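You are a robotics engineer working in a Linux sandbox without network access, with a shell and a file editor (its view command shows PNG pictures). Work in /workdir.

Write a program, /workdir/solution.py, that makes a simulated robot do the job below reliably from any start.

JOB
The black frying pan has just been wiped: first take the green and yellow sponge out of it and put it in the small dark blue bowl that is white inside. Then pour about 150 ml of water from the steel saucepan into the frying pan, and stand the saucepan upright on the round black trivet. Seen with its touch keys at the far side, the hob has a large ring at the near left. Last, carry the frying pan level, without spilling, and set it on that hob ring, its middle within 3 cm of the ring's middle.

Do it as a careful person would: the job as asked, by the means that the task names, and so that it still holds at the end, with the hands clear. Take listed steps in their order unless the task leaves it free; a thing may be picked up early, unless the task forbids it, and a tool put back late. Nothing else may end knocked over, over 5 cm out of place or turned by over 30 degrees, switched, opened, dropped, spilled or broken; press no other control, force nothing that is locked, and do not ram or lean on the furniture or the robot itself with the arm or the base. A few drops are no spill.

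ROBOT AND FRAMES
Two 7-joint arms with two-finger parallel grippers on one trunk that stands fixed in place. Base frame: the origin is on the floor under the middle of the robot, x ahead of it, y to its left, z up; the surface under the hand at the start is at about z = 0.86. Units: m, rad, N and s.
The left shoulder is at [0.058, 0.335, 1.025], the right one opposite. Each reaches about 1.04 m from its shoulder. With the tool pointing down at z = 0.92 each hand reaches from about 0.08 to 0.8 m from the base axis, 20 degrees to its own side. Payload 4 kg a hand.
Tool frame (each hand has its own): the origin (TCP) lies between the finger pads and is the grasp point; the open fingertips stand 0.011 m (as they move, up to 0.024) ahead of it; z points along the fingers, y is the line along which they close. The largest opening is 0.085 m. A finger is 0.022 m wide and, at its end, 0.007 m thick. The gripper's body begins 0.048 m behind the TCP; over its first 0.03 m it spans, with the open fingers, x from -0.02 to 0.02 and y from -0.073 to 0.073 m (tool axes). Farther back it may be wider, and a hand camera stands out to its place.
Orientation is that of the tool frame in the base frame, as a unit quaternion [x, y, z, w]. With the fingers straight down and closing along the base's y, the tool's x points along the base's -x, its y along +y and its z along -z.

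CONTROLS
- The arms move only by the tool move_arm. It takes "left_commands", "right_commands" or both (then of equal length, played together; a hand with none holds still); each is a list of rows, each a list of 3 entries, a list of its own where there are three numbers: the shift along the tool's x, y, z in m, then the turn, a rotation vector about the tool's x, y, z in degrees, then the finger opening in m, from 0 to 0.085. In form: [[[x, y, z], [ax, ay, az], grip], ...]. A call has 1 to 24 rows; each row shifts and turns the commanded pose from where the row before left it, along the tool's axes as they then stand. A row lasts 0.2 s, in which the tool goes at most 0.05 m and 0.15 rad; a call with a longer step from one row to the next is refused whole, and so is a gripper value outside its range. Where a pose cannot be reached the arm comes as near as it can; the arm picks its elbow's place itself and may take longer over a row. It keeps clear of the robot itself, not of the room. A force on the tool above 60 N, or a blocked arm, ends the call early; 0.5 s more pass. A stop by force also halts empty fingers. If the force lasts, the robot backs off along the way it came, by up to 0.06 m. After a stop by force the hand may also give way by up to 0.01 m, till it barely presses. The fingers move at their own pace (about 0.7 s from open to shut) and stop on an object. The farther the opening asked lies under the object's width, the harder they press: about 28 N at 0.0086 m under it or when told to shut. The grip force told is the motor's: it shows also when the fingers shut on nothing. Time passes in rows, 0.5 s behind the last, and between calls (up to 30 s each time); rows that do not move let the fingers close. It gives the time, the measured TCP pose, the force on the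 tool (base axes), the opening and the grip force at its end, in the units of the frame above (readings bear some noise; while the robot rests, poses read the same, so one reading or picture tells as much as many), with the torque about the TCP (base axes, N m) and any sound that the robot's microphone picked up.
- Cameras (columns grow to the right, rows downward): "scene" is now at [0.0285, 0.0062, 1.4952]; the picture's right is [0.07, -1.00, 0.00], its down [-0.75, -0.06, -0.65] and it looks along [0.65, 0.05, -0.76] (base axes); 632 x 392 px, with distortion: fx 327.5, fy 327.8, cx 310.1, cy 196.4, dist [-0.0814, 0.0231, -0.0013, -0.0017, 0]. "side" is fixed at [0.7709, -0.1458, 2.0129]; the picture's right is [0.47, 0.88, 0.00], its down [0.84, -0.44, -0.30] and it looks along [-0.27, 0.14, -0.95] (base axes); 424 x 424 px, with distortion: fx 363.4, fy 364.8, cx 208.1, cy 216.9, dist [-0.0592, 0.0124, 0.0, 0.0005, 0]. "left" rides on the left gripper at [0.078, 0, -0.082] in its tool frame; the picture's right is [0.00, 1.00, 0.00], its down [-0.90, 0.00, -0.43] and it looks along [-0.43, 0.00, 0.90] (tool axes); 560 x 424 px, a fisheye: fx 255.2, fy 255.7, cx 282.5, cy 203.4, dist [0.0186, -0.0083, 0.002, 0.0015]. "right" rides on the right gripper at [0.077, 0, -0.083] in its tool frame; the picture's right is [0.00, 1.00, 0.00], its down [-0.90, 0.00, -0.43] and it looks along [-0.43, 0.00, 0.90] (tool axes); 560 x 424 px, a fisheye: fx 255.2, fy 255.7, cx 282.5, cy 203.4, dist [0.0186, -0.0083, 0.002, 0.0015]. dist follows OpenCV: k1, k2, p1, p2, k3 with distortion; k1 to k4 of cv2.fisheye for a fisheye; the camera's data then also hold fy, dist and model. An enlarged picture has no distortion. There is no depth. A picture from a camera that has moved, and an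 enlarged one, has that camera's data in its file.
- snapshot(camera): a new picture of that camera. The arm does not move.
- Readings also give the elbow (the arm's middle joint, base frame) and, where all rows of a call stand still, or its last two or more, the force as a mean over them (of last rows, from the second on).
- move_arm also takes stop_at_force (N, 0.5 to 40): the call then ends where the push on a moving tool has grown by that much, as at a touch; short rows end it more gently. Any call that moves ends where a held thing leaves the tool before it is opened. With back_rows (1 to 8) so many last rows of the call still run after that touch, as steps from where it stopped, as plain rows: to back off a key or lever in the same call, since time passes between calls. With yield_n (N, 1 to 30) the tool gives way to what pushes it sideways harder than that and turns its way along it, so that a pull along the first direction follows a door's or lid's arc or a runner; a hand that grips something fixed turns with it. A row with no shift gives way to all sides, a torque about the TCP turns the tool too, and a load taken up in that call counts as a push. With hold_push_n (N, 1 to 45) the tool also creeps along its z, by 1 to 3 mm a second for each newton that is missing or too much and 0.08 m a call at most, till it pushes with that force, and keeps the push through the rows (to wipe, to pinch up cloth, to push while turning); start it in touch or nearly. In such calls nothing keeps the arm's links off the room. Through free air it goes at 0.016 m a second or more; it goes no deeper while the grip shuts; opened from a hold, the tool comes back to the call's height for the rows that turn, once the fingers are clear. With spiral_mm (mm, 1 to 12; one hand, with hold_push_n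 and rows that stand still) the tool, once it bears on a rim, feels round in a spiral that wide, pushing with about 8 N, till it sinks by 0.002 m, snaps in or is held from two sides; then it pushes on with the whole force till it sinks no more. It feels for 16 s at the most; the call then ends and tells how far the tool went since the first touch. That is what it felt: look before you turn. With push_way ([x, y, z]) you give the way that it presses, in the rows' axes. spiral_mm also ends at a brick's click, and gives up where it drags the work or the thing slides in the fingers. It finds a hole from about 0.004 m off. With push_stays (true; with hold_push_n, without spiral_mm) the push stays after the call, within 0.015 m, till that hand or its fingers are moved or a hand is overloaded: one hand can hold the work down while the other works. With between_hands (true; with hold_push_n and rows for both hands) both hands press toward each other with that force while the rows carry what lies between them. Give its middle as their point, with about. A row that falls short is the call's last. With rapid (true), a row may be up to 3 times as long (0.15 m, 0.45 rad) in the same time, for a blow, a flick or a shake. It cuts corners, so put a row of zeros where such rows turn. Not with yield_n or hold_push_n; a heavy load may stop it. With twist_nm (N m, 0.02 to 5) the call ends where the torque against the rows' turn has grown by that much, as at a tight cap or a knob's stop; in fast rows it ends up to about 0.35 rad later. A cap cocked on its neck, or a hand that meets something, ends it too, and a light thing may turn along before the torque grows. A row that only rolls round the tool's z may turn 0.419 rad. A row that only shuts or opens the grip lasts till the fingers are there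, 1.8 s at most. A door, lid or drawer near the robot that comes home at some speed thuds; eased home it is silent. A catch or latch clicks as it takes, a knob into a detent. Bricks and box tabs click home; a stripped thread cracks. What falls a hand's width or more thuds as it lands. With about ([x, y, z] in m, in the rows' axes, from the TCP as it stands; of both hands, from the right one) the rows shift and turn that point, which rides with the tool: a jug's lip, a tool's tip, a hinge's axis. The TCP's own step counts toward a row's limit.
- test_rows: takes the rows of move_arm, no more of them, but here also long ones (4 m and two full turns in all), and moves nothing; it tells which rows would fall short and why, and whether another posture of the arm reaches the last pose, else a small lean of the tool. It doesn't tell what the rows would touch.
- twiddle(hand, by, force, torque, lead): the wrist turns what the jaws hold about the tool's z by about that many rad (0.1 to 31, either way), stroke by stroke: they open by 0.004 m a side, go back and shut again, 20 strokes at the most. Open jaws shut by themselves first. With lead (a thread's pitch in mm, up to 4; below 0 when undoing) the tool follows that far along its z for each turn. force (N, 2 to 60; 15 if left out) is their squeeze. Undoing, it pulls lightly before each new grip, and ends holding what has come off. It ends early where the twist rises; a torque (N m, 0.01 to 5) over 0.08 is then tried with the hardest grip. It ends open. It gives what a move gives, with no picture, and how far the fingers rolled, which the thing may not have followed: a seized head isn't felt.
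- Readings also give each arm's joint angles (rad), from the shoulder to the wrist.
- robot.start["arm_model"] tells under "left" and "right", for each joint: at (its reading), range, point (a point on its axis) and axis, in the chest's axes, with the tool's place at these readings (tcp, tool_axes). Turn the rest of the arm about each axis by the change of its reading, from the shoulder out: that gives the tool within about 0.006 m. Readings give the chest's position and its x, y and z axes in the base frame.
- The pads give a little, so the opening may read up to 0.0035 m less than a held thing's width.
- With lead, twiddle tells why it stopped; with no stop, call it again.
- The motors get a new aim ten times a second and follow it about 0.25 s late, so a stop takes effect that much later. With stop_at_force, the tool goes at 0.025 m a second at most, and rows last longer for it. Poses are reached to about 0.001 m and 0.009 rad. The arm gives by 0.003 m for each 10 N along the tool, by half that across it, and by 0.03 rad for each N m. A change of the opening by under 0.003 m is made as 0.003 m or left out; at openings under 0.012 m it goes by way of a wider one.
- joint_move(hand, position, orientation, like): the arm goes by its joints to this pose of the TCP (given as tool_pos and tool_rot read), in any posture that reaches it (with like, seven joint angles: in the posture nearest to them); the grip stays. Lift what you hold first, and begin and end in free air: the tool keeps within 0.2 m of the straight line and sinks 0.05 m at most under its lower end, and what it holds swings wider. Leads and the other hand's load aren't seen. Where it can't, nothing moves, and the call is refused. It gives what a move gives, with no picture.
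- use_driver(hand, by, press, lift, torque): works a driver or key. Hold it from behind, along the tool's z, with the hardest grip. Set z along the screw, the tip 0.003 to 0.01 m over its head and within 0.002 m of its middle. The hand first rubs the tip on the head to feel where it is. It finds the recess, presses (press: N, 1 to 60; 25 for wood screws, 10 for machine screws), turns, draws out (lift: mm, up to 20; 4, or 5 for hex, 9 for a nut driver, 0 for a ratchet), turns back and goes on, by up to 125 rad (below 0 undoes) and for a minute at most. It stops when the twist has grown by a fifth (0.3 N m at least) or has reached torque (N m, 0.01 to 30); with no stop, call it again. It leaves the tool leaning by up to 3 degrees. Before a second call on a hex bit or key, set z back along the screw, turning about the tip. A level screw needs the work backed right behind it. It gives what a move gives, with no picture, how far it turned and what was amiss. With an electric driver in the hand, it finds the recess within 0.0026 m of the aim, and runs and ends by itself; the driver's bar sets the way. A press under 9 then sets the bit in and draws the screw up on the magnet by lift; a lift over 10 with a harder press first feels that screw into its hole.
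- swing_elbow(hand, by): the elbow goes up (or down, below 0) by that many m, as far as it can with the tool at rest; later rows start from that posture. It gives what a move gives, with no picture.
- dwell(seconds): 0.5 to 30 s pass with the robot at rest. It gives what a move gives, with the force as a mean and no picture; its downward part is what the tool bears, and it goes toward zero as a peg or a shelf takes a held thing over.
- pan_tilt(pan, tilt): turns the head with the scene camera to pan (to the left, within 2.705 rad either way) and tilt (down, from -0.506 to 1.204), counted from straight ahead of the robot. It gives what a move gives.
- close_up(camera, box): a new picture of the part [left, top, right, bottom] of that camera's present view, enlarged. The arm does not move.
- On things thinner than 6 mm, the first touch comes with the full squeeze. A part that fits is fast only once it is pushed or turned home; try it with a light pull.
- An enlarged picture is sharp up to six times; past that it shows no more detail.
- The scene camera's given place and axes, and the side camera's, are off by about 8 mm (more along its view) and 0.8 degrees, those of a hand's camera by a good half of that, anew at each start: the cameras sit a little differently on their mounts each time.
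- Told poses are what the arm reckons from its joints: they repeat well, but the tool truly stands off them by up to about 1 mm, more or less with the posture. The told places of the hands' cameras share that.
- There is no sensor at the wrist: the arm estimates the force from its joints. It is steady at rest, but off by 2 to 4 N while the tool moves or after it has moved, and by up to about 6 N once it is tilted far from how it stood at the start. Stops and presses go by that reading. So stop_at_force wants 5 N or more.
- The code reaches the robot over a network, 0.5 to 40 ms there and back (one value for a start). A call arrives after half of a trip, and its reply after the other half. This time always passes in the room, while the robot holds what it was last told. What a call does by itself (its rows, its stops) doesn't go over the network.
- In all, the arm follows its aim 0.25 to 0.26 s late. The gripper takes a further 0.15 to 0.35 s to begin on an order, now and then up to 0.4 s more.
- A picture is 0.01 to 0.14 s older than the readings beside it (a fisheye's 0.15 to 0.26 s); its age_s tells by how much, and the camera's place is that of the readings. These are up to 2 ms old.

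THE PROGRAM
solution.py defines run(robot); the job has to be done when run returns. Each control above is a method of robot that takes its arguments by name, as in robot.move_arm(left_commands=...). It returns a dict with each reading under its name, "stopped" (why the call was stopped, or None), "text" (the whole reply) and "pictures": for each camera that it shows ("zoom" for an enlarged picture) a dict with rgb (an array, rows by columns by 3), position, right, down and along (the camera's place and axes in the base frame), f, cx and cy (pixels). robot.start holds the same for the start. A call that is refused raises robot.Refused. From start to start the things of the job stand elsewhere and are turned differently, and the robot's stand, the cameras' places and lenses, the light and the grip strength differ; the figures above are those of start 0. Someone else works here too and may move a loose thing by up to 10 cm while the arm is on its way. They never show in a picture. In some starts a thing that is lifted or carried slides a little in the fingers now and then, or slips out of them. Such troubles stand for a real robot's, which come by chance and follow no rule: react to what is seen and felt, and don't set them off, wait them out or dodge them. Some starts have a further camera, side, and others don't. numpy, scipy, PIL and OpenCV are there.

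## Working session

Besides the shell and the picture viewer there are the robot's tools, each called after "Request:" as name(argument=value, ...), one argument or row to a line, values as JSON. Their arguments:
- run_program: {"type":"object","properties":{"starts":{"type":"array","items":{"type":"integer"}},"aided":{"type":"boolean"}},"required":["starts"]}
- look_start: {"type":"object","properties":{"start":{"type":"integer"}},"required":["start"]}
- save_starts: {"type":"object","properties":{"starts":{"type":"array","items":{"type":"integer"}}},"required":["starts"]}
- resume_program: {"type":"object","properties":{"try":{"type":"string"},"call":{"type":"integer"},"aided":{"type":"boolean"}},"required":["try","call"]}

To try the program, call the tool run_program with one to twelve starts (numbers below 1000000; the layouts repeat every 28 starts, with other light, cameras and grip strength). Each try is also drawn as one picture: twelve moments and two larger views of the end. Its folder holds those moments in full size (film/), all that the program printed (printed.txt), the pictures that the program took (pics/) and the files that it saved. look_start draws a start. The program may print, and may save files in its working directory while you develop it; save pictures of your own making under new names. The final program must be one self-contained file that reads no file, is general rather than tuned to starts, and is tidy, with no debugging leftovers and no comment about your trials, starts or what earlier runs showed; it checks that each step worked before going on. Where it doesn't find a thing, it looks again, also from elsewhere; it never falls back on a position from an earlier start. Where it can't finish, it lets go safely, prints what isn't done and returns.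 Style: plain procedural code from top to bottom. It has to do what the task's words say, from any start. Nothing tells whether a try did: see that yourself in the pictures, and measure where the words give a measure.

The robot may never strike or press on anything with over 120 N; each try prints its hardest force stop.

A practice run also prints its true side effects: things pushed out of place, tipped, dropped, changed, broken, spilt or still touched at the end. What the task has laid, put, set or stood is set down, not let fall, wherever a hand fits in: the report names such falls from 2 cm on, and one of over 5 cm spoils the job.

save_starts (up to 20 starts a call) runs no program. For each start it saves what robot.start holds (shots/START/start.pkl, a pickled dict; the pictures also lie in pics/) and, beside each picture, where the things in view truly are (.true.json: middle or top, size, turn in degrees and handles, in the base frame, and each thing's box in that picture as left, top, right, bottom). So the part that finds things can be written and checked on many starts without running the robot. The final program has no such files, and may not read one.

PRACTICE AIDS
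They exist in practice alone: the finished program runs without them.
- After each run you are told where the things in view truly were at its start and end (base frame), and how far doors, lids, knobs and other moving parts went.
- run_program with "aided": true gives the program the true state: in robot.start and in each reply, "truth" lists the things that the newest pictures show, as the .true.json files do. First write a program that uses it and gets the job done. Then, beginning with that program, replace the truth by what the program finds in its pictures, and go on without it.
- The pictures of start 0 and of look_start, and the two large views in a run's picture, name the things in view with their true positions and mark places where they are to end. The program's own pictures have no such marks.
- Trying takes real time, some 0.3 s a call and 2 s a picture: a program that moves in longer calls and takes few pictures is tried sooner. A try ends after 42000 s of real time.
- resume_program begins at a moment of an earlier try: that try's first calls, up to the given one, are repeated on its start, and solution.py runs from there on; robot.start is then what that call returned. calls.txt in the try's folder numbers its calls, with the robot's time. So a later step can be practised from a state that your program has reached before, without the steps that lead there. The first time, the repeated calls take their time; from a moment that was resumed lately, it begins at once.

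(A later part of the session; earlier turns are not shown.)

View /workdir/dev/m.png

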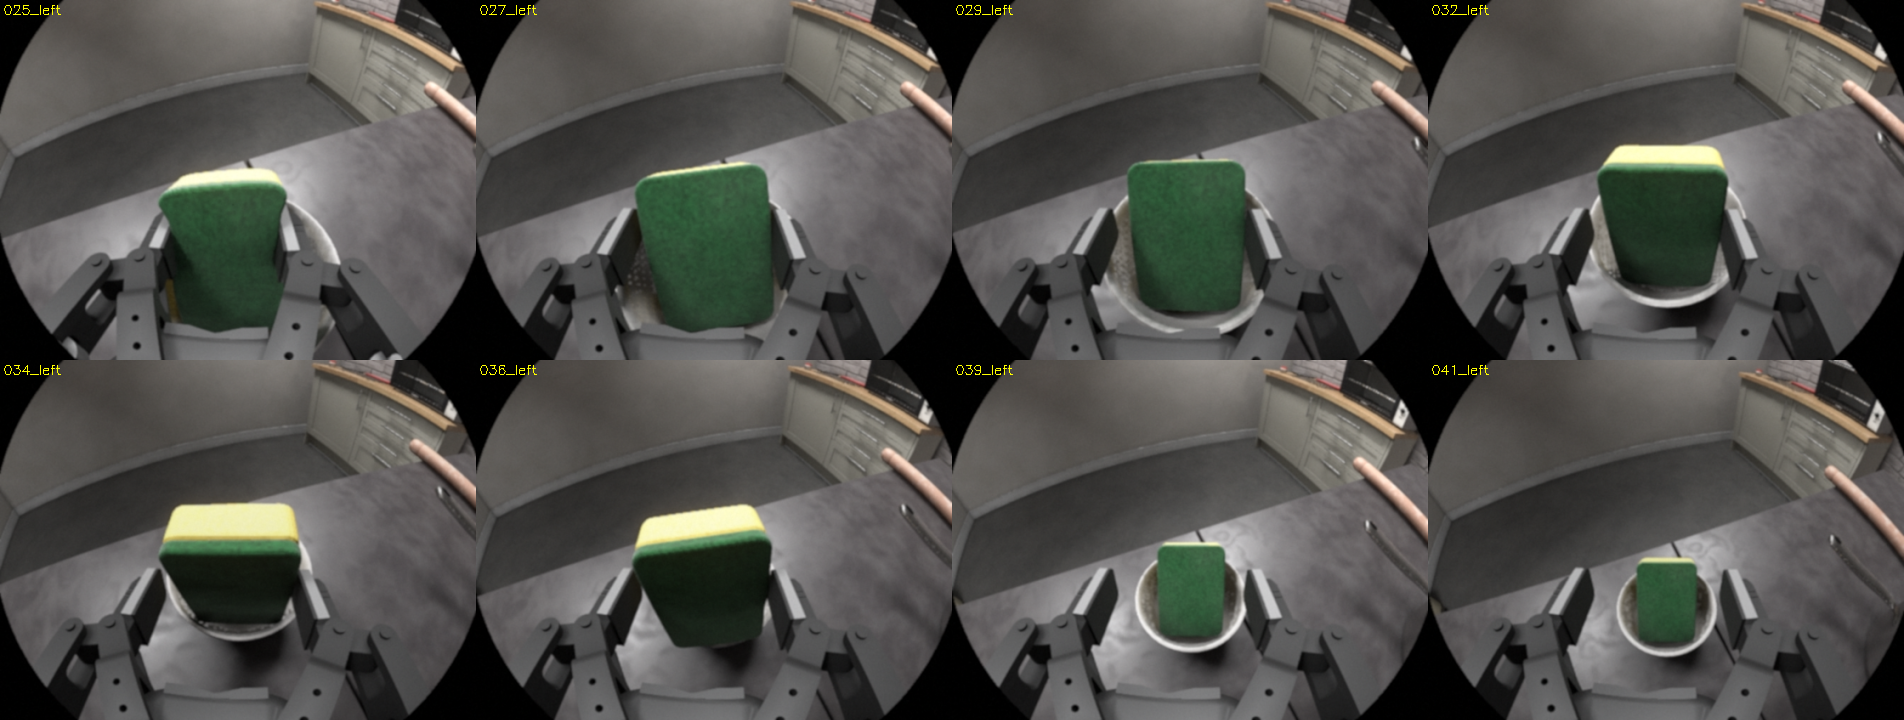

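```bash
cd /workdir; ls; ls dev runs; nproc; cat dev/build.sh; wc dev/p*.py; cat dev/p1_base.py
```

```text
dev
pics
runs
shots
solution.py
start0
dev:
build.sh
e1.py
e2.py
e3.py
e4.py
e5.py
e6.py
e7.py
e8.py
e9.py
geo.py
hook.py
k1.py
k2.py
kin.py
lib0.py
lib1.py
m.png
m2.png
main.py
mont.py
ov0.png
ov12.png
ov18.png
ov24.png
ov30.png
ov36.png
ov6.png
overview.py
overview.txt
p1_base.py
p2_find.py
p3_held.py
p4_arm.py
p5_job.py
pics.py
q3.py
survey.py
t1.py
t10.py
t11.py
t2.py
t3.py
t4.py
t5.py
t6.py
t7.py
t8.py
t9.py
table.py
tq.py
util.py

runs:
003_start0
004_start0
005_start0
006_start0
007_start0
008_start0
009_start0
010_start0
011_start0
012_start0
013_start1
013_start10
013_start3
013_start4
013_start7
013_start9
014_start29
014_start32
015_start29
015_start32
016_start29
016_start32
017_start29
2
cd /workdir; cat dev/p1_base.py dev/p2_find.py dev/p3_held.py dev/p4_arm.py dev/p5_job.py > dev/main.py; cat dev/main.py "$@" > solution.py
  157   910  6337 dev/p1_base.py
   82   556  4260 dev/p2_find.py
  101   719  5215 dev/p3_held.py
  186   977  8088 dev/p4_arm.py
  424  2308 19112 dev/p5_job.py
   11    31   456 dev/pics.py
  961  5501 43468 total
"""Put the sponge in the bowl, pour 150 ml from the saucepan into the frying pan,
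stand the saucepan on the trivet and set the frying pan on the hob's near left ring.

Poses are 4 x 4 matrices in the base frame; angles are in degrees unless said otherwise.
"""
from itertools import product
from types import SimpleNamespace

import cv2
import numpy as np
from scipy.spatial.transform import Rotation

UP = np.array([0.0, 0.0, 1.0])
HANDS = ("left", "right")
COUNTER, HOB, TRIVET_TOP = 0.860, 0.866, 0.878
POUR_ML = 150
POUR_SPEED = 0.0008  # tilts the saucepan by 0.2 degrees a second; a faster stream splashes

# Round things: the height they stand on, and their circular edges as (radius, height above that), the rim first.
FOOT = {"ring": HOB, "frying pan": HOB, "saucepan": COUNTER, "bowl": COUNTER, "trivet": COUNTER}
EDGES = {"ring": [(0.089, 0.0)],
         "frying pan": [(0.118, 0.041), (0.095, 0.005)],
         "saucepan": [(0.088, 0.089), (0.0835, 0.083)],
         "bowl": [(0.0545, 0.060)],
         "trivet": [(0.089, 0.017), (0.079, 0.017)]}
# A vessel's edges as the hand that holds it sees them: the rim, inner edges, and the outer corner of the base.
HELD_EDGES = {"frying pan": [(0.118, 0.041), (0.095, 0.005), (0.098, 0.002)],
              "saucepan": [(0.088, 0.089), (0.0835, 0.083), (0.0855, 0.005)]}
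# The ends of each handle's middle line, as (radius, height).
HANDLE = {"frying pan": [(0.135, 0.043), (0.265, 0.066)], "saucepan": [(0.105, 0.075), (0.25, 0.093)]}
# The least scores for a thing sought anywhere, and for one sought near its last place.
CLEARLY = {"ring": 0.55, "frying pan": 0.55, "saucepan": 0.45, "bowl": 0.62, "trivet": 0.33, "sponge": 0}
PARTLY = {"ring": 0.4, "frying pan": 0.3, "saucepan": 0.25, "bowl": 0.4, "trivet": 0.3, "sponge": 0}
HELD_CLEARLY = {"frying pan": 0.2, "saucepan": 0.32}
POT_RADIUS, POT_FLOOR = 0.0835, 0.0035  # the saucepan's inside
SPONGE_HEIGHT = 0.030

WRIST, REACH = 0.3095, 0.731  # from the wrist to the TCP; from the shoulder to the wrist at most
PARKED = np.array([-0.95, 0.25, 0.0, 1.2, 0.0, 1.45, 0.0])
HOVER = 1.06  # the TCP's height for a look from above
# The gripper as balls in the tool frame: x, y, z, radius.
GRIPPER = np.array([[0, 0.03, 0.005, 0.015], [0, -0.03, 0.005, 0.015], [0, 0.05, -0.06, 0.025], [0, -0.05, -0.06, 0.025],
                    [0.078, 0, -0.095, 0.03], [0, 0, -0.11, 0.042], [0, 0, -0.17, 0.048], [0, 0, -0.24, 0.055],
                    [0, 0, -0.31, 0.065]])


# ---------------------------------------------------------------- geometry

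def unit(v):
    return v / (np.linalg.norm(v, axis=-1, keepdims=True) + 1e-12)


def heading(angle):
    a = np.radians(angle)
    return np.stack([np.cos(a), np.sin(a), 0 * a], -1)


def azimuth(v):
    return np.degrees(np.arctan2(v[1], v[0]))


def apart(a, b):
    return np.hypot(a[0] - b[0], a[1] - b[1])


def shift(v):
    pose = np.eye(4)
    pose[:3, 3] = v
    return pose


def turn(axis, angle):
    pose = np.eye(4)
    pose[:3, :3] = Rotation.from_euler(axis, angle, degrees=True).as_matrix()
    return pose


def placed(pose, points):
    return points @ np.swapaxes(pose[..., :3, :3], -1, -2) + pose[..., None, :3, 3]


def circle(radius, height, count=96):
    return radius * heading(np.linspace(0, 360, count, endpoint=False)) + height * UP


def disc(radius, height, count=200):
    k = np.arange(count)
    return radius * np.sqrt((k[:, None] + 0.5) / count) * heading(137.5 * k) + height * UP


def maximise(score, start, spread, rounds=20):
    """Evolution strategy; score takes a batch of parameter rows."""
    random = np.random.default_rng(0)
    mean, covariance = np.array(start, float), np.diag(np.square(spread))
    for _ in range(rounds):
        trials = random.multivariate_normal(mean, covariance, 240)
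        steps = trials[np.argsort(-score(trials))[:30]] - mean
        mean = mean + steps.mean(0)
        covariance = 0.4 * covariance + 0.6 * steps.T @ steps / len(steps)
    return mean


# ---------------------------------------------------------------- pictures

def project(cam, points):
    x, y, z = np.moveaxis((points - cam["position"]) @ np.array([cam["right"], cam["down"], cam["along"]]).T, -1, 0)
    d = cam.get("dist", np.zeros(5))
    if cam.get("model") == "fisheye":
        r = np.hypot(x, y) + 1e-9
        t = np.arctan2(r, z)
        k = t * np.polyval([d[3], d[2], d[1], d[0], 1], t * t) / r
        x, y = x * k, y * k
    else:
        x, y = x / np.maximum(z, 0.01), y / np.maximum(z, 0.01)
        r2 = np.minimum(x * x + y * y, 2.0)
        k = np.polyval([d[4], d[1], d[0], 1], r2)
        x, y = (x * k + 2 * d[2] * x * y + d[3] * (r2 + 2 * x * x),
                y * k + 2 * d[3] * x * y + d[2] * (r2 + 2 * y * y))
    return np.stack([cam["f"] * x + cam["cx"], cam.get("fy", cam["f"]) * y + cam["cy"]], -1)


def sample(image, pixels):
    rows = pixels.reshape(-1, pixels.shape[-2], 2).astype(np.float32)
    parts = [cv2.remap(image, part, None, cv2.INTER_LINEAR) for part in np.array_split(rows, len(rows) // 30000 + 1)]
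    return np.concatenate(parts).reshape(pixels.shape[:-1] + image.shape[2:])


def brightness(cam):
    return np.log(cam["rgb"].mean(2, dtype=np.float32) + 15)


def slopes(image, blur):
    return np.dstack(np.gradient(cv2.GaussianBlur(image, (0, 0), blur))[::-1])


def edge_field(cam, blur):
    """Edge direction as a double-angle vector, of length near 1 on clear edges and lines."""
    gx, gy = np.moveaxis(slopes(brightness(cam), blur), -1, 0)
    if cam.get("model") == "fisheye":  # leave out the black border
        rows, columns = np.indices(gx.shape)
        gx, gy = np.array([gx, gy]) * (np.hypot(columns - cam["cx"], rows - cam["cy"]) < 1.13 * cam["f"] - 3 * blur)
    tensor = cv2.GaussianBlur(np.dstack([gx * gx - gy * gy, 2 * gx * gy, gx * gx + gy * gy]), (0, 0), blur)
    return tensor[..., :2] / (tensor[..., 2:] + (0.04 / blur) ** 2)


def normals(pixels):
    return unit(np.gradient(pixels, axis=-2))[..., ::-1] * [1, -1]


def edge_match(cam, field, curves):
    """For each point of the curves, how well an edge in the picture runs along it (-1 to 1)."""
    pixels = project(cam, curves)
    nx, ny = np.moveaxis(normals(pixels), -1, 0)
    found = sample(field, pixels)
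    return found[..., 0] * (nx * nx - ny * ny) + found[..., 1] * 2 * nx * ny
```

```bash
cd /workdir; cat dev/p2_find.py dev/p3_held.py
```

```text
# ---------------------------------------------------------------- things that stand

def likeness(cam, field, name, spot):
    """How much the picture in and around a circle looks like the named thing (0 to 1)."""
    light = brightness(cam)
    radius, height = EDGES[name][0]

    def shade(points):
        return sample(light, project(cam, spot + points))

    inside = disc(0.78 * radius, height)
    bars = np.linalg.norm(sample(field, project(cam, spot + inside)).mean(0))
    if name == "ring":  # a thin bright line
        line = np.max([shade(circle(radius + d, 0)) for d in (-0.002, 0, 0.002)], 0)
        beside = np.maximum(shade(circle(radius - 0.009, 0)), shade(circle(radius + 0.009, 0)))
        measure = np.percentile(line - beside, 60) / 0.4
    elif name == "trivet":  # parallel bars
        measure = bars / 0.5
    elif name == "bowl":  # white inside, dark outside
        measure = np.percentile(shade(inside), 70) - np.percentile(shade(circle(0.047, 0.025)), 15)
    elif name == "saucepan":  # plain grey, like the counter
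        measure = min((0.8 - abs(np.median(shade(inside)) - np.median(light))) / 0.45, 1.4 - 1.6 * bars)
    else:
        measure = 1.0
    return float(np.clip(measure, 0, 1))


def round_things(cam, name, near, within, by_looks):
    """Places of the named round thing around the foot point near, as (score, foot point), the best first."""
    pixel = np.linalg.norm(near + EDGES[name][0][1] * UP - cam["position"]) / cam["f"]
    step = max(0.003, 1.3 * pixel)
    coarse, fine = edge_field(cam, 0.6 * step / pixel), edge_field(cam, max(0.8, 0.001 / pixel))

    def match(field, spots, count):
        each = [edge_match(cam, field, spots[..., None, :] + circle(r, h, count)).mean(-1) for r, h in EDGES[name]]
        return (np.mean(each, 0) + np.min(each, 0)) / 2

    ticks = np.arange(-within, within, step)
    grid = near + np.dstack(np.meshgrid(ticks, ticks, [0]))
    scores = np.array([match(coarse, row, 40) for row in grid], np.float32)
    peaks = (scores == cv2.dilate(scores, np.ones((7, 7)))) & (np.linalg.norm(grid - near, axis=-1) < within)
    found = []
    for spot in grid[peaks][np.argsort(-scores[peaks])[:12]]:
        spot = spot + maximise(lambda d: match(fine, spot + d, 64) - 0.02 * (d[:, 2] / (2 * pixel + 0.003)) ** 2,
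                               np.zeros(3), [step, step, step], 8)
        score = match(fine, spot, 96) * (likeness(cam, fine, name, spot) if by_looks else 1)
        found.append((score, np.r_[spot[:2], near[2]]))
    return sorted(found, key=lambda item: -item[0])


def handle_scores(cam, name, spot):
    """Evidence for the handle at each whole degree of azimuth: both of its sides show as edges."""
    field = edge_field(cam, 1.0)
    radius, height = np.linspace(*HANDLE[name], 24).T
    along = heading(np.arange(360.0))[:, None]
    middle = spot + radius[:, None] * along + height[:, None] * UP
    across = unit(np.cross(along, middle - cam["position"]))
    sides = [np.max([edge_match(cam, field, middle + side * half * across) for half in (0.006, 0.009, 0.012)], 0)
             for side in (-1, 1)]
    return np.minimum(*sides).mean(1)


def sponge_colours(cam):
    red, green, blue = np.moveaxis(np.log(cv2.GaussianBlur(cam["rgb"], (3, 3), 0).astype(np.float32) + 8), -1, 0)
    return (green - red > 0.2) & (green - blue > 0.12), (green - blue > 0.5) & (red - green < 0.3)


def sponge_in(cam, near, within):
    """The middle of the sponge's top, taken to be as high as near, and the azimuth of its long side; or None."""
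    ticks = np.arange(-within, within, 0.002)
    grid = near + np.dstack(np.meshgrid(ticks, ticks, [0]))
    pixels = project(cam, grid)
    for mask in sponge_colours(cam):
        plan = cv2.morphologyEx(sample(mask.astype(np.uint8), pixels), cv2.MORPH_OPEN, np.ones((3, 3)))
        _, labels, stats, _ = cv2.connectedComponentsWithStats(plan)
        for label in 1 + np.argsort(-stats[1:, cv2.CC_STAT_AREA])[:3]:
            (x, y), sides, angle = cv2.minAreaRect(np.float32(grid[labels == label][:, :2] * 1000))
            if 55 < max(sides) < 130 and 35 < min(sides) < 90:
                return np.array([x / 1000, y / 1000, near[2]]), angle if sides[0] > sides[1] else angle + 90
    return None


# ---------------------------------------------------------------- things in the hand

def in_sight(cam, tool, points):
    """Which points lie in the hand camera's picture and are not behind the shut fingers."""
    pixels = project(cam, points)
    inside = np.linalg.norm(pixels - [cam["cx"], cam["cy"]], axis=-1) < 1.1 * cam["f"]
    inside &= (pixels > 3).all(-1) & (pixels < np.array(cam["rgb"].shape[1::-1]) - 4).all(-1)
    eye, points = (cam["position"] - tool[:3, 3]) @ tool[:3, :3], (points - tool[:3, 3]) @ tool[:3, :3]
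    part = (0.013 - eye[0]) / (points[..., 0] - eye[0])
    _, y, z = np.moveaxis(eye + part[..., None] * (points - eye), -1, 0)
    behind = (part > 0) & (part < 1) & (z < 0.03) & (abs(y) < np.where(z < -0.008, 0.018 - 1.5 * z, 0.018))
    return inside & ~behind


def past_rim(eye, points, name):
    """How far outside the vessel's rim the lines of sight to the points pass; all in the vessel's frame."""
    radius, height = EDGES[name][0]
    crossing = points + (eye - points) * (height - points[..., 2:]) / (eye[..., 2:] - points[..., 2:])
    return np.linalg.norm(crossing[..., :2], axis=-1) - radius


def wedge_ml(depth, slope):
    """Water in the saucepan whose surface is depth above the floor's middle and tilted by slope."""
    x = (np.arange(400) / 200 - 0.9975) * POT_RADIUS
    return 1e6 * 2 * POT_RADIUS * np.mean(2 * np.sqrt(POT_RADIUS ** 2 - x * x) * np.maximum(depth - x * slope, 0))


def brim_tilt(ml):
    """The tilt at which the saucepan begins to run over when it holds this much."""
    tilts = np.arange(80.0, 5.0, -1.0)
    radius, height = EDGES["saucepan"][0]
    brims = [wedge_ml(height - POT_FLOOR - radius * slope, slope) for slope in np.tan(np.radians(tilts))]
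    return float(np.interp(ml, brims, tilts))


def water_edge(depth, gradient):
    """The water's outline in the saucepan's frame: 72 points on the wall, then 40 across the floor."""
    slope, uphill = np.linalg.norm(gradient, axis=1)[:, None] + 1e-6, azimuth(gradient.T)[:, None]
    end = np.degrees(np.arccos(np.clip(depth / slope / POT_RADIUS, -1, 1)))
    wall = POT_RADIUS * heading(uphill + end + (180 - end) * np.linspace(0, 2, 72))
    points = np.hstack([wall, np.linspace(wall[:, -1], wall[:, 0], 42, axis=1)[:, 1:-1]])
    points[..., 2] = POT_FLOOR + depth - (points[..., :2] * gradient[:, None]).sum(-1)
    return points


def fit_held(cam, tool, name, guess):
    """Fit the held vessel to the hand camera's picture: its pose, the fit's score, and the saucepan's water in ml.

    The unknowns are a shift along the tool's axes, two tilts about the grip, and the water's depth and slosh.
    """
    spread = np.array([0.004, 0.004, 0.006, 0.04, 0.05, 0.1, 0.012, 0.012])
    grip = np.linalg.solve(guess, tool[:, 3])[:3]
    curves = np.array([circle(r, h, 128) for r, h in HELD_EDGES[name]])
    blue_green = np.log(cam["rgb"].astype(np.float32) + 8) @ np.float32([-1, 0.5, 0.5])

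    def poses(x):
        found = np.tile(guess, (len(x), 1, 1))
        found[:, :3, :3] = guess[:3, :3] @ Rotation.from_rotvec(x[:, 3:5] @ np.eye(3)[:2]).as_matrix()
        found[:, :3, 3] = placed(tool, x[:, :3]) - found[:, :3, :3] @ grip
        return found

    def gradient(pose, x):
        return pose[..., 2, :2] / pose[..., 2, 2:3] + x[..., 6:]

    def eyes(pose):
        return (cam["position"] - pose[:, None, :3, 3]) @ pose[:, :3, :3]

    def outline(x):
        pose = poses(x)
        eye, points = eyes(pose), placed(pose[:, None], curves)
        seen, past = in_sight(cam, tool, points), past_rim(eye[:, None], curves, name)
        outer_side = (curves[2] * (eye - curves[2]))[..., :2].sum(-1) > 0
        seen[:, 1] &= past[:, 1] < -0.004
        seen[:, 2] &= (past[:, 2] < -0.004) | (past[:, 2] > 0.005) & outer_side
        return (edge_match(cam, field, points) * seen).sum((1, 2)) / (0.5 * seen.sum((1, 2)) + 100)

    def water(x):
        pose = poses(x)
        inner = water_edge(x[:, 5:6], gradient(pose, x))
        points = placed(pose, inner)
        pixels = project(cam, points)
        seen = (past_rim(eyes(pose), inner, name) < -0.004) & in_sight(cam, tool, points)
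        seen[:, 72:] &= np.linalg.norm(inner[:, 71] - inner[:, 0], axis=-1)[:, None] > 0.04
        each = np.tanh((sample(tint, pixels) * normals(pixels)).sum(-1)) + 0.5 * edge_match(cam, field, points)
        return (each * seen).sum(1) / (seen.sum(1) + 10)

    def likely(x):
        return sum(part(x) for part in parts) - 0.004 * ((x / spread) ** 2).sum(1)

    x, parts = np.zeros(8), [outline]
    for blur, reach in ((3.0, 1.2), (2.5, 0.7), (1.3, 0.3)):
        field, tint = edge_field(cam, blur), 40 * blur * slopes(blue_green, 1.2 * blur)
        x = maximise(likely, x, reach * spread * np.r_[np.ones(5), 0.04, 1, 1], 14)
        if name == "saucepan" and water not in parts:
            trials = np.tile(np.r_[x[:5], 0, 0, 0], (250, 1))
            trials[:, 5] = np.linspace(-0.9 * POT_RADIUS * np.linalg.norm(gradient(guess, x)), 0.05, 250)
            x, parts = trials[water(trials).argmax()], [outline, water]
    pose = poses(x[None])[0]
    return pose, min(part(x[None])[0] for part in parts), wedge_ml(x[5], np.linalg.norm(gradient(pose, x)))
```

```bash
cd /workdir; cat dev/p4_arm.py; cat dev/hook.py
```

```text
# ---------------------------------------------------------------- planning

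def arm_model(start, hand):
    model = start["arm_model"][hand]
    origin, axes = np.array(start["chest position"]), np.array(start["chest axes"])
    tool = shift(np.array(model["tcp"]) @ axes + origin)
    tool[:3, :3] = Rotation.from_matrix((np.array(model["tool_axes"]) @ axes).T).as_matrix()
    points = np.array(model["point"]) @ axes + origin
    low, high = np.array(model["range"]).T
    return SimpleNamespace(at=np.array(model["at"]), low=low, high=high, points=points, shoulder=points[1],
                           axes=unit(np.array(model["axis"]) @ axes), tool=tool)


def forward(arm, joints):
    """The tool's pose and the Jacobian."""
    turns = Rotation.from_rotvec(arm.axes * (joints - arm.at)[:, None]).as_matrix()
    link, points, axes = np.eye(4), np.empty((7, 3)), np.empty((7, 3))
    for i in range(7):
        points[i], axes[i] = link[:3, :3] @ arm.points[i] + link[:3, 3], link[:3, :3] @ arm.axes[i]
        link[:3, :3] = link[:3, :3] @ turns[i]
        link[:3, 3] = points[i] - link[:3, :3] @ arm.points[i]
    tool = link @ arm.tool
    return tool, np.vstack([np.cross(axes, tool[:3, 3] - points).T, axes.T])


def inverse(arm, joints, pose):
    """Joint angles for the pose, with the elbow up, and their least distance from a limit (rad; -1 if none)."""
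    weights = np.array([1, 1, 1, 0.3, 0.3, 0.3])
    for _ in range(40):
        tool, jacobian = forward(arm, joints)
        error = weights * np.r_[pose[:3, 3] - tool[:3, 3], Rotation.from_matrix(pose[:3, :3] @ tool[:3, :3].T).as_rotvec()]
        jacobian = weights[:, None] * jacobian
        pseudo = jacobian.T @ np.linalg.inv(jacobian @ jacobian.T + 1e-4 * np.eye(6))
        wish = -0.5 * joints[2] * np.eye(7)[2]
        step = pseudo @ (error - jacobian @ wish) + wish
        if abs(step).max() < 0.01 and np.linalg.norm(error) < 0.001:
            return joints, min((joints - arm.low).min(), (arm.high - joints).min())
        joints = np.clip(joints + step * min(1, 0.4 / abs(step).max()), arm.low, arm.high)
    return joints, -1.0


def wrist_offset(arm, pose):
    return pose[:3, 3] - WRIST * pose[:3, 2] - arm.shoulder


def pulled_in(arm, pose):
    """The pose, drawn level toward the shoulder as far as easy reach needs."""
    offset = wrist_offset(arm, pose)
    excess = np.hypot(*offset[:2]) - np.sqrt((REACH - 0.025) ** 2 - offset[2] ** 2)
    return shift(-max(excess, 0) * heading(azimuth(offset))) @ pose


def hovering(arm, pose):
    return pulled_in(arm, shift((HOVER - pose[2, 3]) * UP) @ pose)


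def between(a, b, part):
    pose = shift(a[:3, 3] + part * (b[:3, 3] - a[:3, 3]))
    swing = Rotation.from_matrix(a[:3, :3].T @ b[:3, :3]).as_rotvec()
    pose[:3, :3] = a[:3, :3] @ Rotation.from_rotvec(part * swing).as_matrix()
    return pose


def separation(a, b):
    return np.linalg.norm(a[:3, 3] - b[:3, 3]), np.degrees(Rotation.from_matrix(a[:3, :3].T @ b[:3, :3]).magnitude())


def joint_room(arm, path, joints=None):
    """The least room to a joint limit along the path, and the posture to begin it in."""
    if max(np.linalg.norm(wrist_offset(arm, pose)) for pose in path) > REACH:
        return -1.0, None
    seeds = [np.array([0, 0.6, 0, 1.35, 0, 1.2, roll]) for roll in (-1.6, 1.6)] if joints is None else [np.array(joints)]
    first, room = max((inverse(arm, seed, path[0]) for seed in seeds), key=lambda found: found[1])
    joints = first
    for a, b in zip(path, path[1:]):
        for part in (0.5, 1.0):
            if room > 0:
                joints, here = inverse(arm, joints, between(a, b, part))
                room = min(room, here)
    return room, first


def crowding(bot, poses, names):
    """A cost that grows as the gripper, at these poses, comes near the named things."""
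    posts = []
    for name in names:
        posts.append([*bot.place[name], *EDGES[name][0]])
        if name in HANDLE:
            posts += [[*bot.place[name] + r * heading(bot.facing[name]), 0.015, h + 0.008]
                      for r, h in np.linspace(*HANDLE[name], 6)]
    posts, poses = np.array(posts), np.array(poses)
    offsets = placed(poses, GRIPPER[:, :3])[:, :, None] - posts[:, :3]
    outside = np.maximum([np.linalg.norm(offsets[..., :2], axis=-1) - posts[:, 3], offsets[..., 2] - posts[:, 4]], 0)
    gap = (np.linalg.norm(outside, axis=0) - GRIPPER[:, 3:]).min()
    return 100 * max(0, 0.025 - gap)


def choose(bot, route, choices, from_here=False):
    """Of the plans that route makes from the choices, the cheapest that leaves the joints room; or None."""
    best, best_cost = None, np.inf
    for plan, choice in sorted(((route(bot, *choice), choice) for choice in choices), key=lambda pair: pair[0].cost):
        if plan.cost >= best_cost:
            break
        joints = bot.now[plan.hand + "_joint angles"] if from_here else None
        room, plan.joints = joint_room(bot.arm[plan.hand], plan.path, joints)
        cost = plan.cost + 3 * max(0, 0.6 - room)
        if room > 0.2 and cost < best_cost:
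            best, best_cost, plan.choice = plan, cost, choice
    return best


# ---------------------------------------------------------------- moving

def tool_pose(bot, hand):
    pose = shift(bot.now[hand + "_tool_pos"])
    pose[:3, :3] = Rotation.from_quat(bot.now[hand + "_tool_rot"]).as_matrix()
    return pose


def play(bot, hand, poses, **options):
    """One call through the poses; gives why it stopped, or None."""
    rows = []
    for pose in poses:
        step = np.linalg.solve(bot.aim[hand], pose)
        swing = Rotation.from_matrix(step[:3, :3]).as_rotvec(degrees=True)
        rows.append([step[:3, 3].tolist(), swing.tolist(), bot.grip[hand]])
        bot.aim[hand] = pose
    bot.now = bot.robot.move_arm(**{hand + "_commands": rows}, **options)
    distance, angle = separation(tool_pose(bot, hand), bot.aim[hand])
    stopped = bot.now["stopped"] or ("the arm fell short" if distance > 0.012 or angle > 5 else None)
    if stopped:
        bot.aim[hand] = tool_pose(bot, hand)
    return stopped


def move(bot, hand, goal, speed=0.12, hold=np.eye(4)):
    """Ease to the goal in a straight line; with hold (the tool's pose in a load's frame) it is the load's goal."""
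    start = bot.aim[hand] @ np.linalg.inv(hold)
    distance, angle = separation(start, goal)
    rows = 7.5 * max(distance / speed, angle / min(40, 350 * speed), 0.7)
    legs = int(np.ceil(rows / 24))
    ease = np.linspace(0, 1, int(np.ceil(rows / legs)) + 1)[1:]
    for leg in range(legs):
        stopped = play(bot, hand, [between(start, goal, (leg + s * s * (3 - 2 * s)) / legs) @ hold for s in ease])
        if stopped:
            raise RuntimeError(stopped)


def feel_to(bot, hand, goal, force):
    """Creep to the goal; tells whether a touch ended it."""
    start = bot.aim[hand]
    parts = np.linspace(0, 1, int(np.clip(separation(start, goal)[0] / 0.004, 3, 24)) + 1)[1:]
    return play(bot, hand, [between(start, goal, part) for part in parts], stop_at_force=force) is not None


def set_grip(bot, hand, opening):
    bot.grip[hand] = opening
    play(bot, hand, [bot.aim[hand]] * 3)


def swing_to(bot, hand, pose, joints):
    bot.now = bot.robot.joint_move(hand=hand, position=pose[:3, 3].tolist(), like=joints.tolist(),
                                   orientation=Rotation.from_matrix(pose[:3, :3]).as_quat().tolist())
    bot.aim[hand] = tool_pose(bot, hand)
    if separation(bot.aim[hand], pose)[0] > 0.02:
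        raise RuntimeError("the %s arm did not arrive" % hand)


def park(bot, hand):
    """Take the empty hand up and out to its side, out of the head camera's view."""
    pose = forward(bot.arm[hand], PARKED)[0]
    if separation(bot.aim[hand], pose)[0] > 0.02:
        if bot.aim[hand][2, 3] < HOVER - 0.01:
            move(bot, hand, hovering(bot.arm[hand], bot.aim[hand]))
        swing_to(bot, hand, pose, PARKED)


def park_both(bot):
    for hand in HANDS:
        park(bot, hand)


def picture(bot, camera):
    return bot.robot.snapshot(camera=camera)["pictures"][camera]




# ======== practice only
import pickle as _pk, time as _time
_LOG = []
_B = {}
_TN = {"frying pan": ("frying pan", .0745), "saucepan": ("saucepan", .083), "bowl": ("navy flowered bowl", 0), "trivet": ("trivet", 0), "sponge": ("sponge", 0), "ring": ("hob back right ring", 0)}
def _true(name, truth):
    n, off = _TN[name]
    for t in truth or []:
        if t["name"] == n and ("centre" in t or name in ("ring", "trivet")):
            return np.array(t.get("centre", t.get("top"))) - off * heading(t.get("yaw", 0.)), t
    return None, None
def picture(bot, camera):
    r = bot.robot.snapshot(camera=camera); cam = r["pictures"][camera]; _B["bot"] = bot
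    _LOG.append(dict(camera=camera, cam=cam, truth=r.get("truth"), now={k: v for k, v in bot.now.items() if k not in ("pictures", "truth", "arm_model")}, calls=[]))
    return cam
def _wrap(fn, show):
    def f(*a, **k):
        t = _time.process_time(); out = fn(*a, **k); show(out, _time.process_time() - t, *a); return out
    return f
def _s_round(out, dt, cam, name, near, within, by_looks):
    _LOG[-1]["calls"].append(("round", name, near.copy(), within, by_looks)); c, t = _true(name, _LOG[-1]["truth"])
    print("  #%d %s %s" % (len(_LOG) - 1, _LOG[-1]["camera"], name), [("%.2f" % s, np.round((p - (near if c is None else c))[:2] * 1000).astype(int).tolist()) for s, p in out[:2]], "NOTRUTH" if c is None else "")
round_things = _wrap(round_things, _s_round)
def _s_handle(out, dt, bot, cam, name):
    _LOG[-1]["calls"].append(("handle", name, bot.place[name].copy())); c, t = _true(name, _LOG[-1]["truth"])
    print("     handle", bot.facing[name], t and t["yaw"])
note_handle = _wrap(note_handle, _s_handle)
def _s_sponge(out, dt, cam, near, within):
    _LOG[-1]["calls"].append(("sponge", near.copy(), within)); c, t = _true("sponge", _LOG[-1]["truth"])
    print("  #%d %s sponge" % (len(_LOG) - 1, _LOG[-1]["camera"]), out and (np.round((out[0] - (near if c is None else c))[:2] * 1000), round(out[1])))
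sponge_in = _wrap(sponge_in, _s_sponge)
def _s_pose(out, dt, cam, tool, name, guess):
    _LOG[-1]["calls"].append(("held", name, tool, guess, _B["bot"].load.first_hold)); c, t = _true(name, _LOG[-1]["truth"]); n = _B["bot"].now; h = _LOG[-1]["camera"]
    print("  #%d t %.0f held %s score %.2f change %.1f mm %.1f deg z %.0f tilt %.1f true %s foot %s w %s fz %s ml %.0f brim %.1f" % (len(_LOG) - 1, n["time_s"], name, out[1], 1000 * separation(out[0], guess)[0], separation(out[0], guess)[1], 1000 * np.linalg.solve(out[0], tool[:, 3])[2], np.degrees(np.arccos(out[0][2, 2])), t and t["tilt"], t and t["foot_top_z"][0], n[h + "_width"], n[h + "_wrist_force"][2], out[2], brim_tilt(out[2])))
fit_held = _wrap(fit_held, _s_pose)
def _s_choose(out, dt, bot, route, *a):
    print("  plan", route.__name__, out and (out.choice, round(out.cost, 2), np.round(out.joints, 1).tolist()), "%.1fs" % dt)
choose = _wrap(choose, _s_choose)
def _s_feel(out, dt, bot, hand, goal, force):
    print("  feel t", bot.now["time_s"], out, "left %.1f mm" % (1000 * separation(tool_pose(bot, hand), goal)[0]), bot.now[hand + "_wrist_force"], bot.now["stopped"])
feel_to = _wrap(feel_to, _s_feel)
def _s_grip(out, dt, bot, hand, opening):
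    print("  grip", opening, bot.now[hand + "_width"], bot.now[hand + "_grasp_force"], bot.now[hand + "_joint angles"])
set_grip = _wrap(set_grip, _s_grip)
_run = run
def run(robot):
    import builtins
    lines = []; show = builtins.print
    def quiet(*a):
        s = " ".join(str(x) for x in a); lines.append(s)
        if not s.startswith("  "): show(s)
    globals()["print"] = quiet
    try:
        _run(robot)
    except Exception:
        import traceback; quiet(traceback.format_exc())
    finally:
        _pk.dump(_LOG, open("log.pkl", "wb")); open("log.txt", "w").write("\n".join(lines) + "\n")
```

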